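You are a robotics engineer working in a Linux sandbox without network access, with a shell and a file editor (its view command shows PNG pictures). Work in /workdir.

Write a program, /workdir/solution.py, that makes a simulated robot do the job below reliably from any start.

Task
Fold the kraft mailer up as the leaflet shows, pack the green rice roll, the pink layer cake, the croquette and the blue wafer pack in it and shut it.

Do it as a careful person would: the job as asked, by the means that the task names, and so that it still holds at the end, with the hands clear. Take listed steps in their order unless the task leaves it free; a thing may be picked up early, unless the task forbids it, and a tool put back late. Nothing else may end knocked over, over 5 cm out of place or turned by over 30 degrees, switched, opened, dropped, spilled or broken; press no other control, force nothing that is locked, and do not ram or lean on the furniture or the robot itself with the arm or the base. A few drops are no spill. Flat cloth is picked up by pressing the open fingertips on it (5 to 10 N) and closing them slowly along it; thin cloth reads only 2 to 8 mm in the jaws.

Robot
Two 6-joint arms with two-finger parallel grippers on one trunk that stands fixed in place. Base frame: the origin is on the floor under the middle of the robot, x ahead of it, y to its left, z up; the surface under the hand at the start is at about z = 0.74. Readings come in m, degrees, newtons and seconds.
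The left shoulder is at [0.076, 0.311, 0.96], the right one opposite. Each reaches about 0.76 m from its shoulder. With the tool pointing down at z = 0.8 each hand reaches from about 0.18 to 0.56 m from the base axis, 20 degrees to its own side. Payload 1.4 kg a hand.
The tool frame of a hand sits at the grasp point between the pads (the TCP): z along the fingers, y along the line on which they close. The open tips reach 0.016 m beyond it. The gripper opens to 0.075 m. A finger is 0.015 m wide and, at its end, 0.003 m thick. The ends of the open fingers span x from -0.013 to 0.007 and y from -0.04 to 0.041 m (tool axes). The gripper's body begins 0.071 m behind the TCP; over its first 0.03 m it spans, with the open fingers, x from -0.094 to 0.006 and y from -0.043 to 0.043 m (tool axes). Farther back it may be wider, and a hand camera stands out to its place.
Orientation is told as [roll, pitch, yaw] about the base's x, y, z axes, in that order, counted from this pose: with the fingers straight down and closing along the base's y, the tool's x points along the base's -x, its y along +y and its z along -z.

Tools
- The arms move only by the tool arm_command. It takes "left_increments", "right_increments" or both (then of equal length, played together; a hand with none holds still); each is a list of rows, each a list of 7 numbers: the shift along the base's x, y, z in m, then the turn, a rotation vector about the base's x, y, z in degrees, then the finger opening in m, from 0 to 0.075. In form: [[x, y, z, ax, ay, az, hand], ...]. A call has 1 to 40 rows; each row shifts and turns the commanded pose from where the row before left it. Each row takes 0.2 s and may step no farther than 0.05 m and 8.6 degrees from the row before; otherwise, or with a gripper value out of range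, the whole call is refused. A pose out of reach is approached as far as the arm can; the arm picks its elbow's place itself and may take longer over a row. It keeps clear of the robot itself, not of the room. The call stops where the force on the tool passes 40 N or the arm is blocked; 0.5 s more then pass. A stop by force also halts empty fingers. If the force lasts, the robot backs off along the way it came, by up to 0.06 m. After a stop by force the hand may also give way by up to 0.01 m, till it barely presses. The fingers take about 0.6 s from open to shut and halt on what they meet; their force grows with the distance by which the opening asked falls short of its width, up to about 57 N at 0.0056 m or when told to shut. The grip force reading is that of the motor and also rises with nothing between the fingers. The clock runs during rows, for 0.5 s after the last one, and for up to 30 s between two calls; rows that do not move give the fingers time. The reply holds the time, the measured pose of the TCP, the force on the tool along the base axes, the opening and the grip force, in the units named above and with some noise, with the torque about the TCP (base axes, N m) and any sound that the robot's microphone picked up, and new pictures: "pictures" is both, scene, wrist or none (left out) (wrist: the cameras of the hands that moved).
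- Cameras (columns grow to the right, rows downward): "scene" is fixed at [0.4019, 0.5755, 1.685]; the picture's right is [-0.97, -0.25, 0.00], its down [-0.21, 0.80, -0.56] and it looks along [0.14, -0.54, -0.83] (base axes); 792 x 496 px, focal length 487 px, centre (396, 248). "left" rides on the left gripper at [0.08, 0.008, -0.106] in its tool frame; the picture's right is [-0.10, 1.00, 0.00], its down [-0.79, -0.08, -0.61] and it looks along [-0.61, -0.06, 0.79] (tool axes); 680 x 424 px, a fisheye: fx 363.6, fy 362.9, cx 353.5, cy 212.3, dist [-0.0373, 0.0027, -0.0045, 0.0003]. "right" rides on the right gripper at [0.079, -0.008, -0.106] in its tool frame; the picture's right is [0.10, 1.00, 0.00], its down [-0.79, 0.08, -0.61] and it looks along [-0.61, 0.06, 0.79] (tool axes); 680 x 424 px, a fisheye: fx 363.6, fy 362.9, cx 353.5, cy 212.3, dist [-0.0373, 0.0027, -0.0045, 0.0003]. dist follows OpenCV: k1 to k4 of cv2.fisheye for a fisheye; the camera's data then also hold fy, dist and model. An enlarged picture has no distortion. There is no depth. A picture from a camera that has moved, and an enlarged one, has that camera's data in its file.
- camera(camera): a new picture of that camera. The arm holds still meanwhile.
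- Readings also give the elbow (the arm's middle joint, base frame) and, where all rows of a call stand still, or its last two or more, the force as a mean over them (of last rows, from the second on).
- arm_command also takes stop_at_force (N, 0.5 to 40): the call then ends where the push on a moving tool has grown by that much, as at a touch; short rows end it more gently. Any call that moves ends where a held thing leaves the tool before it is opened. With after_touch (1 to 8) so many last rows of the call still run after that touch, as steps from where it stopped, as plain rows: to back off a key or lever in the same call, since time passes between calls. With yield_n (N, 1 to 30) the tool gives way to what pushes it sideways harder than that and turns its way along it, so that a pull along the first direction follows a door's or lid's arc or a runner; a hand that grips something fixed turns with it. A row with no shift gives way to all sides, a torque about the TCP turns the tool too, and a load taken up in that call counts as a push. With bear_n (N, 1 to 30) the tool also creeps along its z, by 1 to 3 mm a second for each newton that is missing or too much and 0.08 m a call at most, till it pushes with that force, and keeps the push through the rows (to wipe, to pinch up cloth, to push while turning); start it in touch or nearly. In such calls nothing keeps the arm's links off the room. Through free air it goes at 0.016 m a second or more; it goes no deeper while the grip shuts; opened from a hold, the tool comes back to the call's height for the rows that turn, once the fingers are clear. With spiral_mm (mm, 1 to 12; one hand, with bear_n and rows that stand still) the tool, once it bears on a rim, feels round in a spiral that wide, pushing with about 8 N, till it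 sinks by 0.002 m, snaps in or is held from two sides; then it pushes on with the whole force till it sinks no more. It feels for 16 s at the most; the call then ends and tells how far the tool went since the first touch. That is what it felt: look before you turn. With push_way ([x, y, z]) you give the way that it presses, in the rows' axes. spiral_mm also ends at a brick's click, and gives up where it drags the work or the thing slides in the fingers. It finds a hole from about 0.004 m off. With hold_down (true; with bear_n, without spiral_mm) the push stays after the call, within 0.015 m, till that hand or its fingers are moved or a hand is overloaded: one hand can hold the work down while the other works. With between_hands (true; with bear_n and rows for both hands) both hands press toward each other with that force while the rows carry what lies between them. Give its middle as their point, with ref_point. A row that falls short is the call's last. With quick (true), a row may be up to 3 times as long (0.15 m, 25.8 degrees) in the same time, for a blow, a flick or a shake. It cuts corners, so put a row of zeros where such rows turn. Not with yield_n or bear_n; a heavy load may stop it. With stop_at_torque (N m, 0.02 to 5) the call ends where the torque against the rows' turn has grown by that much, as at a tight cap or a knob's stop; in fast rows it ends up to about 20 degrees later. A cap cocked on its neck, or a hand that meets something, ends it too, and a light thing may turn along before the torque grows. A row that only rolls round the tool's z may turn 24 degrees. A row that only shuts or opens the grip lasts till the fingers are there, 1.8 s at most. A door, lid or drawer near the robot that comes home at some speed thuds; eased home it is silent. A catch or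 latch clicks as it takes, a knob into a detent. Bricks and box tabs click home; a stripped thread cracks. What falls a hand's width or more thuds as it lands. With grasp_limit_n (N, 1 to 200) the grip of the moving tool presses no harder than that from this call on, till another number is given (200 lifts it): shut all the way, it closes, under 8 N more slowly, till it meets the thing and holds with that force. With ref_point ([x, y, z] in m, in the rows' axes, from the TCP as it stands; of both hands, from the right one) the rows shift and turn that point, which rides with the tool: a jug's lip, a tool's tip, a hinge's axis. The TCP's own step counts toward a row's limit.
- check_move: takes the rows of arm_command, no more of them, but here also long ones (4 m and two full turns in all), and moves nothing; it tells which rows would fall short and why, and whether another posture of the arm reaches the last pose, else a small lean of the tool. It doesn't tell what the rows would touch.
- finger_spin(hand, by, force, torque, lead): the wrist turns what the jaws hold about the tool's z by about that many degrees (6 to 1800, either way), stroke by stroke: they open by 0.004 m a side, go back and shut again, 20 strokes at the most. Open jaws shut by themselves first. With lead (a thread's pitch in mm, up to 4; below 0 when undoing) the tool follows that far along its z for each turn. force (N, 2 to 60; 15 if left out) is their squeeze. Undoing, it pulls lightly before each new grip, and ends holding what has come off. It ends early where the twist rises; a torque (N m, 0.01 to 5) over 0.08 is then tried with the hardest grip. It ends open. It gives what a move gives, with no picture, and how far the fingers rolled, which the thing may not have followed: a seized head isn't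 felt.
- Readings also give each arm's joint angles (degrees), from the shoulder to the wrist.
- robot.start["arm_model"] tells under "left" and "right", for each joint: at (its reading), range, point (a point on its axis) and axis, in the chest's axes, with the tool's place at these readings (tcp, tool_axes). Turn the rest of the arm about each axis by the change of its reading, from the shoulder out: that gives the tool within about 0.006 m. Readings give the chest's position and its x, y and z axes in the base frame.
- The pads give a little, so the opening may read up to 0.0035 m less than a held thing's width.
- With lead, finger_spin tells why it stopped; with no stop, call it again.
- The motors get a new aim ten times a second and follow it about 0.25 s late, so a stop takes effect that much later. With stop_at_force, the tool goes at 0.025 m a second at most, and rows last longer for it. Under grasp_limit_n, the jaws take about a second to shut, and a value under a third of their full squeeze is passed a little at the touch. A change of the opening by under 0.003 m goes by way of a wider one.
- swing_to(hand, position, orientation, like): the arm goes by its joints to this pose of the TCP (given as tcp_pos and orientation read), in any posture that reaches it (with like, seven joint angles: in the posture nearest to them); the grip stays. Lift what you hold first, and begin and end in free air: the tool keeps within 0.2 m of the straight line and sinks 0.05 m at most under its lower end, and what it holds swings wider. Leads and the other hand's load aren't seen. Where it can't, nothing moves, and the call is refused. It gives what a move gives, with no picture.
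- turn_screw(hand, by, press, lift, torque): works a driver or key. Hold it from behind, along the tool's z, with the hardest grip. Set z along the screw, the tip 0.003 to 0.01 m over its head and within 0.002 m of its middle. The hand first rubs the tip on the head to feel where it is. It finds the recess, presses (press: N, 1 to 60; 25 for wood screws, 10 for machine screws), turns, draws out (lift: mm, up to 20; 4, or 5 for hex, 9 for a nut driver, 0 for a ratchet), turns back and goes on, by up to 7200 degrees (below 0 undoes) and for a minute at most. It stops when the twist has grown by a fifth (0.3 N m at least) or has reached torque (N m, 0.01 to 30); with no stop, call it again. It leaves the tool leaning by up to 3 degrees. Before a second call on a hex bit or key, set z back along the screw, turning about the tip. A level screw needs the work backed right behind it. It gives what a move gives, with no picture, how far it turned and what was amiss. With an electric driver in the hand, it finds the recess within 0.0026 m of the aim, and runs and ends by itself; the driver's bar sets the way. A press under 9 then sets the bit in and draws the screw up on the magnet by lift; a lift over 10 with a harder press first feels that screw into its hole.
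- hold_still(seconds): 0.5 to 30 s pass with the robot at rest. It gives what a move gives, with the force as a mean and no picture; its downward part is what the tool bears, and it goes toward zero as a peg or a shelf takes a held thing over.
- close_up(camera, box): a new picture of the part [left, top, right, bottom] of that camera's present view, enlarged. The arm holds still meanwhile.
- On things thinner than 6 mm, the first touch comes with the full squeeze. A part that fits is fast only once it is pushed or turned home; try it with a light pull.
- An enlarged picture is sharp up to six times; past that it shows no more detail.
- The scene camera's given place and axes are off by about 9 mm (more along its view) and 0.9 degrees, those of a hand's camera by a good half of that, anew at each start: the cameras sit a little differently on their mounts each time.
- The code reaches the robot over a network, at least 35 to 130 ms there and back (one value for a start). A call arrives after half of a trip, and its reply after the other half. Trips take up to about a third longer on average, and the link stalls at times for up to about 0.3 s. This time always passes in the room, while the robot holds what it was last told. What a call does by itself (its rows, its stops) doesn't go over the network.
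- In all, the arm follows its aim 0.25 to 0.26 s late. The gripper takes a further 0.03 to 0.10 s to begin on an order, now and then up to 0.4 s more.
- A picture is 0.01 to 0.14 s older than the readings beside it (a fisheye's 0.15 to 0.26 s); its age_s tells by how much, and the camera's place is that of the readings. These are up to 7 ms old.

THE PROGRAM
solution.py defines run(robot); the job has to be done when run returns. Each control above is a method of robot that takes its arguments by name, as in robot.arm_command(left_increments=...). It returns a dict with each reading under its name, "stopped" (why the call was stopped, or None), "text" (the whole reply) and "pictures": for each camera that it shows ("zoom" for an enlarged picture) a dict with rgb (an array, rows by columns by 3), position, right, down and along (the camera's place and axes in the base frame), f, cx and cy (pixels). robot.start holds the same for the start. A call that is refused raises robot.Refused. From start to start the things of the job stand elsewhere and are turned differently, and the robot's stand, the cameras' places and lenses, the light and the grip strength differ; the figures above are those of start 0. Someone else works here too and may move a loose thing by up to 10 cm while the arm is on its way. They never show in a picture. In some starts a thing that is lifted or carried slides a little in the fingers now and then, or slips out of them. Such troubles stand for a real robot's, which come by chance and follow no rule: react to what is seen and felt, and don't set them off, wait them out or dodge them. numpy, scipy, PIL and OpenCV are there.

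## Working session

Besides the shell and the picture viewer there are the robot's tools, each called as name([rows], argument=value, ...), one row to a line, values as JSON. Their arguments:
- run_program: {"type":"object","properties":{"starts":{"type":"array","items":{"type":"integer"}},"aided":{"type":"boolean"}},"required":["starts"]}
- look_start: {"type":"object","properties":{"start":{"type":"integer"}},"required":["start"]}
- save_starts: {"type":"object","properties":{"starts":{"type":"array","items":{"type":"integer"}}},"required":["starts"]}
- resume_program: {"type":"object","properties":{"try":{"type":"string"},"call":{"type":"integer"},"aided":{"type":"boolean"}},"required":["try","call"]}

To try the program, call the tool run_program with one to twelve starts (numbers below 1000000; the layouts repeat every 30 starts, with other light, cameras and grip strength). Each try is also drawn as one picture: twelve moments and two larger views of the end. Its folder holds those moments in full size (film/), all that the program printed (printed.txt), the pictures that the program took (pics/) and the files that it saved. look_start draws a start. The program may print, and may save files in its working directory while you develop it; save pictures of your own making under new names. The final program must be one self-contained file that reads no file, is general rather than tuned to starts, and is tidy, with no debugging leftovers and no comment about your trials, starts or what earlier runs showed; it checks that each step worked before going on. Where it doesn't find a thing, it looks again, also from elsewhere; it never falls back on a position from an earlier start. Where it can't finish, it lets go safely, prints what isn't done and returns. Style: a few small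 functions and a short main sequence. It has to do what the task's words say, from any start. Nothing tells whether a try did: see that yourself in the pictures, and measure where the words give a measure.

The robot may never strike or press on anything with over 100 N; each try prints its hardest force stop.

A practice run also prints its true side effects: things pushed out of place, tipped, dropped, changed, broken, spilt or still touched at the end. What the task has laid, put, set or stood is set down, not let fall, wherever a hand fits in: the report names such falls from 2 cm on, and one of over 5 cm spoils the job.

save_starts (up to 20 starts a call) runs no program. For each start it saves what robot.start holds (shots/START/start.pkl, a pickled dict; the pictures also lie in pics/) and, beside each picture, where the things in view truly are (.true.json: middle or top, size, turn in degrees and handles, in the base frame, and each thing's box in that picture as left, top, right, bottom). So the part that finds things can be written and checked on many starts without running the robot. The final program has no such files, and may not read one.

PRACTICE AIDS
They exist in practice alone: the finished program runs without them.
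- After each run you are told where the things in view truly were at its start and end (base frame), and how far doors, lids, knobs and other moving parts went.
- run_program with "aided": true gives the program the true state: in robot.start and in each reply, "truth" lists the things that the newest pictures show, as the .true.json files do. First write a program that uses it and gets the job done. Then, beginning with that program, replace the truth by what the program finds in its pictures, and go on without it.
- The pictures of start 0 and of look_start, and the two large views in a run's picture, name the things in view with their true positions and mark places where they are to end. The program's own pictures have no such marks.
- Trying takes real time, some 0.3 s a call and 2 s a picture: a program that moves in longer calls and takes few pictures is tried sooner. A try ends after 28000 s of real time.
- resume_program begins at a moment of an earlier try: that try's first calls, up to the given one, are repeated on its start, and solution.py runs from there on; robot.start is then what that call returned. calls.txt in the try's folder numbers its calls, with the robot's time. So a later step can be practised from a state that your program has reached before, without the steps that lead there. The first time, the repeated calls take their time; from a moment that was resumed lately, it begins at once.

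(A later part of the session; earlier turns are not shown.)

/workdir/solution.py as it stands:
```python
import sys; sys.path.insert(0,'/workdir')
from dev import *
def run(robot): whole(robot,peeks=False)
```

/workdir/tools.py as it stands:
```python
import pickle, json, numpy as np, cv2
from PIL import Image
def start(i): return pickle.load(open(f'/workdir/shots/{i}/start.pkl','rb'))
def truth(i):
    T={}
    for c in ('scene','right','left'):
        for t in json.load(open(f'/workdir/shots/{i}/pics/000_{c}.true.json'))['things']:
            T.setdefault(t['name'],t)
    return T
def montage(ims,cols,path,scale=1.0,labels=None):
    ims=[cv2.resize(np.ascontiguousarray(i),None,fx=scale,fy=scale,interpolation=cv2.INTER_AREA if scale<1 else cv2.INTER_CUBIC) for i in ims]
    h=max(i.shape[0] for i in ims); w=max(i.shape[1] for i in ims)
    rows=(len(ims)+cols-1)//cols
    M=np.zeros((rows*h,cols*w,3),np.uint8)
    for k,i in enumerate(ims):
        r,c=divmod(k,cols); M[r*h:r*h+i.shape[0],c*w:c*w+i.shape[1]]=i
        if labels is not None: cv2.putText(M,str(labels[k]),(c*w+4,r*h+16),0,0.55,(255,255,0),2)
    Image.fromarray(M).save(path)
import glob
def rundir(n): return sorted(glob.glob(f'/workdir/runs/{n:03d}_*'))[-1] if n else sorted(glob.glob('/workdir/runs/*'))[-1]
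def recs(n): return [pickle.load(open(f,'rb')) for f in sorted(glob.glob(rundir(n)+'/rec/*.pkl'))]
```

```bash
cd /workdir; ls; ls src; wc -l src/*.py; cat src/j_lid.py
```

```text
__pycache__
build.py
chk.py
dev.py
hist.py
kin.py
lg.sh
lib.py
mont.py
ov.sh
pics
reach.py
res.sh
rooms.py
rp.py
rr.py
runs
shots
solution.py
src
start0
t1.py
t10.py
t11.py
t12.py
t13.py
t14.py
t15.py
t16.py
t17.py
t2.py
t3.py
t4.py
t5.py
t6.py
t7.py
t8.py
t9.py
tmp
tools.py
vis0.py
a_geom.py
b_card.py
c_belief.py
d_rig.py
e_find.py
f_flat.py
g_walls.py
h_sides.py
i_pack.py
j_lid.py
k_main.py
  138 src/a_geom.py
  143 src/b_card.py
  288 src/c_belief.py
  234 src/d_rig.py
   55 src/e_find.py
   80 src/f_flat.py
  287 src/g_walls.py
  239 src/h_sides.py
  310 src/i_pack.py
  163 src/j_lid.py
   50 src/k_main.py
 1987 total


# ---------------------------------------------------------------- the lid

def follow(rig, angles, poses, speed=0.02):
    """Take creases to new angles, with each hand posed by a function of the card."""
    belief = rig.belief
    end = belief.x.copy()
    end[[belief.index(crease) for crease in angles]] = np.radians(list(angles.values()))
    count = 2 + int(np.abs(end - belief.x).max() / np.radians(10))
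    cards = [Card(state) for state in np.linspace(belief.x[belief.CARD], end[belief.CARD], count)[1:]]
    rig.move({name: [pose(card) for card in cards] for name, pose in poses.items()}, speed=speed, turning=6)
    for crease, angle in angles.items():
        belief.expect(crease, angle, 4)
    belief.loosen(3, 1.5)


def lid_hold(rig):
    return Hold(rig, 'right', 'lid', (53, 196, 0.8), (1.43, 1), (-1, 1.43))


def wing_hinge(card):
    lid = card.R[NAMES.index('lid')]
    return Hinge(card.on('lid', 83.3, 196), lid[:, 0], lid[:, 2])


def wing_path(card, hold):
    """The open hand's way round the right wing: one finger folds it flat, the other backs the lid."""
    hinge, axes = wing_hinge(card), hold.pose(card)[1]
    stations = ((-15, 75, 20), (-20, 34, 20), (0, 32, 20), (30, 32, 32), (60, 32, 43), (90, 32, 45), (110, 32, 38),
                (130, 32, 27), (150, 31, 16), (170, 30, 6))
    return [(hinge.at(angle, lever, 2) - hinge.up * gap / 2000, axes, gap / 1000,
             np.interp(angle, [0, 90, 150], [0, 3, 0]) * hinge.way(angle + 90)) for angle, lever, gap in stations]


def fingertip(panel, point, axes, force):
    """A pose function for shut fingertips that push on the outer face of a panel."""
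    k = NAMES.index(panel)
    return lambda card: (card.on(panel, *point), axes, 0.0, force * card.R[k][:, 2])


def right_wing(rig):
    """While the left hand steadies the lid, the right one folds its wing flat and pinches wing and lid together."""
    rig.look(*HANDS, mm=4)
    steady = Hold(rig, 'left', 'lid', (-60, 208), (-1.43, 1), (-1, -1.43), 85)
    steady.take()
    card, hold = rig.look('right'), lid_hold(rig)
    path = wing_path(card, hold)
    rig.travel({'right': (path[0][0] + card.axes @ [0.02, -0.04, 0.03], *path[0][1:3])})
    rig.move({'right': path[:1]})
    rig.move({'right': path[1:]}, speed=0.015)
    rig.move({'right': [(*hold.pose(card), 0.0)]}, rest=3)
    if not 0.0015 < rig.hands['right'].opening < 0.007:
        raise Failed('the right wing could not be folded')
    rig.belief.expect('wing R', 172, 1)
    rig.holds['right'] = 'lid'
    steady.release()


def left_wing(rig):
    """The left hand pushes its wing in, and the right one lowers the lid until that wing is inside the wall."""
    if not lid_hold(rig).held():
        right_wing(rig)
    card = rig.look('left')
    axes = tool_axes(slanted(card, 'left', 55, 0), card.way(-1, 0))
    wing = fingertip('wing L', (-121, 192, -5), axes, 2)
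    rig.move({'left': [(card.on('wing L', u, v, -12), axes, 0.0) for u, v in ((-175, 200), (-121, 192))]}, speed=0.04)
    follow(rig, {'wing L': 102}, {'left': wing})
    peek(rig, 'left')  #D
    follow(rig, {'lid': 45}, {'left': wing, 'right': rig.riding('right', 'lid')})
    card = rig.belief.card()
    rig.move({'left': [(card.on('wing L', -121, 192, -20), None, None),
                       (card.on('wing L', -121, 192, -60) + UP * 0.05, None, None)]})
    rig.belief.expect('wing L', 88, 4)


def push_tuck(rig, axes, stages):
    """Go through stages of lid angle, tuck angle and lever: the right hand leads the lid, the left one the tuck."""
    belief, left, k, keep = rig.belief, rig.hands['left'], NAMES.index('tuck'), rig.riding('right', 'lid')
    force = left.push @ belief.card().R[k]
    for lid, tuck, lever in stages:
        belief.expect('lid', lid, 3)
        belief.expect('tuck', tuck, 6)
        card = belief.card()
        goal = card.on('tuck', -5, 233.8 + lever, -3)
        for _ in range(3):
            push = card.R[k] @ force
            rig.move({'left': [(goal, axes, 0.0, push)], 'right': [(*keep(card), -push * [1, 1, 0.7])]})
            short = (goal - left.pose()[0]) @ card.R[k] * [0, 1, 1]
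            force = np.clip(force + 200 * short, [0, -4, 0], [0, 4, 12])
            if np.linalg.norm(short) < 0.004:
                break
    peek(rig, 'left', force)  #D
    return rig.look(*HANDS, mm=6)


def tuck_in(rig):
    """The left fingertips bend the tuck and keep it bent while the right hand lowers it behind the front wall."""
    belief, left = rig.belief, rig.hands['left']
    if not lid_hold(rig).held():
        left_wing(rig)
    for more in (0, 4, 8):
        card = belief.card()
        axes = tool_axes(slanted(card, 'left', 25, 28), card.way(-1, 0))
        rig.travel({'left': (card.at(-130, -30, 210), axes, 0.0)})
        card = rig.look(*HANDS, unsure=['tuck'])
        first = min(card.angle['tuck'], 40)
        belief.expect('tuck', first, 6)
        rig.move({'left': [(belief.card().on('tuck', -5, 280, off), axes, 0.0) for off in (-35, -10)]})
        push_tuck(rig, axes, [(card.angle['lid'], tuck, min(47, 70 - 0.29 * tuck)) for tuck in np.arange(first + 10, 115, 10)])
        push_tuck(rig, axes, [(46, 117 + more, 36), (52, 118 + more, 36)])
        card = push_tuck(rig, axes, [(58, 116 + more, 36), (64, 112 + more, 36), (72, 105, 36)])
        inside = card.local(left.pose()[0])[1] > -61
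        log('finger', card.local(left.pose()[0]))  #D
        rig.move({'left': [(card.on('tuck', -5, 264, -25), None, None), (card.at(-20, -85, 135), None, None)],
                  'right': [(None, None, None)]})
        belief.expect('tuck', 100, 5)
        if rig.look('left', guesses=[{'tuck': 60}]).angle['tuck'] > 80 and inside:
            return
        follow(rig, {'lid': 45, 'tuck': 60}, {'right': rig.riding('right', 'lid')})
    raise Failed('the tuck would not go in behind the front wall')


def hand_over(rig, axes):
    """The left hand takes the lid over, and the right one draws out from under it."""
    rig.move({'left': [(rig.belief.card().on('lid', -15, 195, -40), axes, 0.0)]})
    card = rig.look('left')
    finger = fingertip('lid', (-15, 195, -2), axes, 3)
    rig.move({'left': [(card.on('lid', -15, 195, -8), axes, 0.0), finger(card)]}, speed=0.01)
    (tip, grip), (across, along, inward) = rig.hands['right'].aim, card.R[NAMES.index('lid')].T
    pivot, rig.holds['right'] = tip + 0.03 * across, None
    rig.move({'right': [(pivot + spin(along, a) @ (tip - pivot) - up * inward, spin(along, a) @ grip, gap) for a, gap, up in
                        ((0, 0.004, 0), (7, 0.009, 0), (14, 0.018, 0.002), (22, 0.032, 0.005))]}, turning=4)
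    peek(rig, 'left')  #D
    tip, grip = rig.hands['right'].aim
    rig.move({'right': [(tip - 0.1 * grip[:, 2], None, None)]}, speed=0.015)
    rig.belief.expect('wing R', 100, 5)
    rig.park('right')
    rig.look('right', mm=8)


def shut_lid(rig):
    """The left fingertips push the lid down onto the walls and hold it there a while."""
    card = rig.belief.card()
    axes = tool_axes(slanted(card, 'left', 20, 0), card.way(-1, 0))
    if lid_hold(rig).held():
        hand_over(rig, axes)
    elif card.angle['tuck'] < 70:
        raise Failed('the tuck is outside the front wall')
    else:
        rig.travel({'left': (card.on('lid', -15, 195, -40), axes, 0.0)})
    finger = fingertip('lid', (-15, 195, -2), axes, 3)
    follow(rig, {'lid': 90, 'tuck': 88}, {'left': finger})
    rig.move({'left': [(None, None, None, -8 * UP)]})
    rig.wait(6)
    peek(rig, 'left')  #D
    down = card.local(rig.hands['left'].pose()[0])[2] < 72
    rig.lift_off('left')
    rig.park(*HANDS, x=card.origin[0] - 0.02)
    rig.belief.expect('lid', 89 if down else 75, 3)
    card = rig.look(*HANDS, 'scene', mm=6, guesses=[{'lid': 63, 'tuck': 35}, {'wing L': 55}])
    if not down or card.angle['lid'] < 83 or min(card.angle['tuck'], card.angle['wing L']) < 70:
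        raise Failed('the lid did not stay shut')
```

```bash
cd /workdir; cat lg.sh; cat res.sh; cat mont.py; ./lg.sh 138_start354 right_wing | head -120; ls runs/138_start354 runs/138_start354/ov runs/138_start354/ck
```

```text
#!/bin/bash
# lg.sh RUN_START [from-step] [lines]
sed -n "/^== ${2:-lay_out}/,\$p" /workdir/runs/$1/log.txt | grep -v '^  File\|^    \|^Traceback\|^$' | cut -c1-${4:-190} | head -n ${3:-60}
#!/bin/bash
# res.sh RUN step [last]  -> solution.py resumes that run at that step
cat > /workdir/solution.py <<F
import sys; sys.path.insert(0,'/workdir')
from dev import *
def run(robot): whole(robot,($1,int(os.getcwd().split('start')[-1]),'$2'),${3:+'$3'})
F
grep -H "== $2 " /workdir/runs/$(printf %03d $1)_*/log.txt | sed 's/.*runs.//; s/.log.txt:==//' | tr '\n' ';'
#!/usr/bin/env python3
import sys,glob,os
from tools import *
# usage: mont.py run(or 'last') pattern cols scale [from to]
run=sys.argv[1]
if run=='last': run=sorted(glob.glob('/workdir/runs/*'))[-1]
elif not os.path.isdir(run): run=sorted(glob.glob(f'/workdir/runs/{int(run):03d}_*'))[-1]
fs=sorted(sum([glob.glob(f'{run}/pics/*{p}*.png') if not p.startswith('@') else glob.glob(f'{run}/{p[1:]}*') for p in sys.argv[2].split(',')],[]))
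if len(sys.argv)>5: fs=fs[int(sys.argv[5]):int(sys.argv[6])]
print(run,[os.path.basename(f)[:-4] for f in fs])
montage([np.array(Image.open(f).convert('RGB')) for f in fs],int(sys.argv[3]),'/workdir/tmp/v.png',float(sys.argv[4]),[os.path.basename(f)[:-4] for f in fs])
== right_wing 364
366 l143 r173 0.83 E(426,-1,270) T-E(-4,8,1)
369 l140 0.46 E(428,-1,269) T-E(-6,8,2)
take left lid [ 2.6 -0.4  2.4]
373 r177 0.87 E(426,-1,269) T-E(-4,9,1)
== left_wing 378
380 l71 0.32>0.32 JUMP {'x': 8, 'y': 10, 'yaw': 2} E(440,11,274) T-E(-15,7,-6) feR 90/93 wR 172/172
== tuck_in 384
388 l177 r140 0.93 E(437,12,267) T-E(-5,9,1) tilt3 lid 43/43 wL -1/88
410 l58 r155 0.99 E(443,8,266) T-E(-4,10,1) tilt1 lid 46/46 tuck 92/111 wL -1/88
415 l77 r154 0.99 E(444,7,265) T-E(-3,10,2) tilt1 lid 52/50 tuck 114/120 wL -1/88
  MISS 417 right 0.004 [ 12.  56. 137. -88.  45.  96.]
421 l93 r58 1.00 E(444,5,267) T-E(-3,11,1) lid 73/72 tuck 103/105
finger [ -7.8 -54.3  63.6]
  MISS 421 right 0.004 [ 12.  56. 137. -88.  45.  96.]
424 l68 1.00 E(443,4,267) T-E(-2,12,1) wL -13/88
== shut_lid 424
427 l123 0.99 E(445,4,267) T-E(-4,12,1) wL -13/88
  MISS 428 right 0.004 [ 12.  56. 137. -88.  45.  96.]
433 r152 0.90 E(442,-1,265) T-E(-3,12,2) lid 78/73 tuck 98/100 wL -17/88 wR 103/100
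442 l268 r253 s124 0.74 E(444,3,266) lid 90/87 tuck 90/89 wL -25/88
== end 442
runs/138_start354:
bp
calls.txt
ck
film
film.png
log.txt
ov
pics
printed.txt
rec
solution.py

runs/138_start354/ck:
centre_box.pkl
clear_lanes.pkl
crease_front.pkl
first_ears.pkl
first_side.pkl
lay_out.pkl
left_wing.pkl
look_round.pkl
pack.pkl
raise_back.pkl
raise_front.pkl
return_trays.pkl
right_wing.pkl
second_ears.pkl
second_side.pkl
shut_lid.pkl
tuck_in.pkl
turn_round.pkl

runs/138_start354/ov:
0005_left.jpg
0005_right.jpg
0005_scene.jpg
0022_left.jpg
0022_right.jpg
0022_scene.jpg
0031_left.jpg
0031_right.jpg
0031_scene.jpg
0037_left.jpg
0047_left.jpg
0053_left.jpg
0053_right.jpg
0064_left.jpg
0064_right.jpg
0077_left.jpg
0077_right.jpg
0081_left.jpg
0089_right.jpg
0096_left.jpg
0096_right.jpg
0099_right.jpg
0105_left.jpg
0117_left.jpg
0117_right.jpg
0120_right.jpg
0125_left.jpg
0131_left.jpg
0137_left.jpg
0142_left.jpg
0142_right.jpg
0145_left.jpg
0150_right.jpg
0156_right.jpg
0162_right.jpg
0165_right.jpg
0172_left.jpg
0183_left.jpg
0193_right.jpg
0204_right.jpg
0219_left.jpg
0219_right.jpg
0219_scene.jpg
0221_left.jpg
0221_right.jpg
0238_left.jpg
0238_right.jpg
0242_left.jpg
0252_left.jpg
0271_left.jpg
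0271_right.jpg
0275_left.jpg
0285_left.jpg
0304_left.jpg
0304_right.jpg
0308_right.jpg
0318_right.jpg
0337_left.jpg
0337_right.jpg
0341_right.jpg
0351_right.jpg
0356_right.jpg
0360_left.jpg
0364_left.jpg
0364_right.jpg
0366_left.jpg
0366_right.jpg
0369_left.jpg
0373_right.jpg
0380_left.jpg
0388_left.jpg
0388_right.jpg
0410_left.jpg
0410_right.jpg
0415_left.jpg
0415_right.jpg
0421_left.jpg
0421_right.jpg
0424_left.jpg
0427_left.jpg
0433_right.jpg
0442_left.jpg
0442_right.jpg
0442_scene.jpg
```

```bash
cd /workdir; python mont.py runs/138_start354 @ov/0364,@ov/0369,@ov/0373,@ov/0380,@ov/0388,@ov/0410,@ov/0442 3 0.8; cat runs/138_start354/calls.txt | sed -n 362,392p | cut -c1-260
```

```text
runs/138_start354 ['0364_left', '0364_right', '0369_left', '0373_right', '0380_left', '0388_left', '0388_right', '0410_left', '0410_right', '0442_left', '0442_right', '0442_scene']
362 594.0 s hold_still
363 594.2 s camera
364 594.4 s camera
365 594.8 s camera
366 594.9 s camera
367 597.7 s arm_command
368 598.8 s hold_still
369 599.0 s camera
370 601.0 s arm_command
371 602.9 s arm_command
372 604.0 s hold_still
373 604.1 s camera
374 610.3 s arm_command
375 611.4 s arm_command
376 614.6 s arm_command
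377 616.0 s arm_command
378 618.5 s arm_command
379 619.6 s hold_still
380 619.8 s camera
381 621.8 s arm_command
382 624.4 s arm_command
383 627.1 s arm_command
384 628.4 s arm_command
385 630.2 s arm_command
386 631.4 s hold_still
387 631.5 s camera
388 631.7 s camera
389 633.8 s arm_command
390 634.7 s arm_command
391 635.5 s arm_command
392 636.4 s arm_command
```

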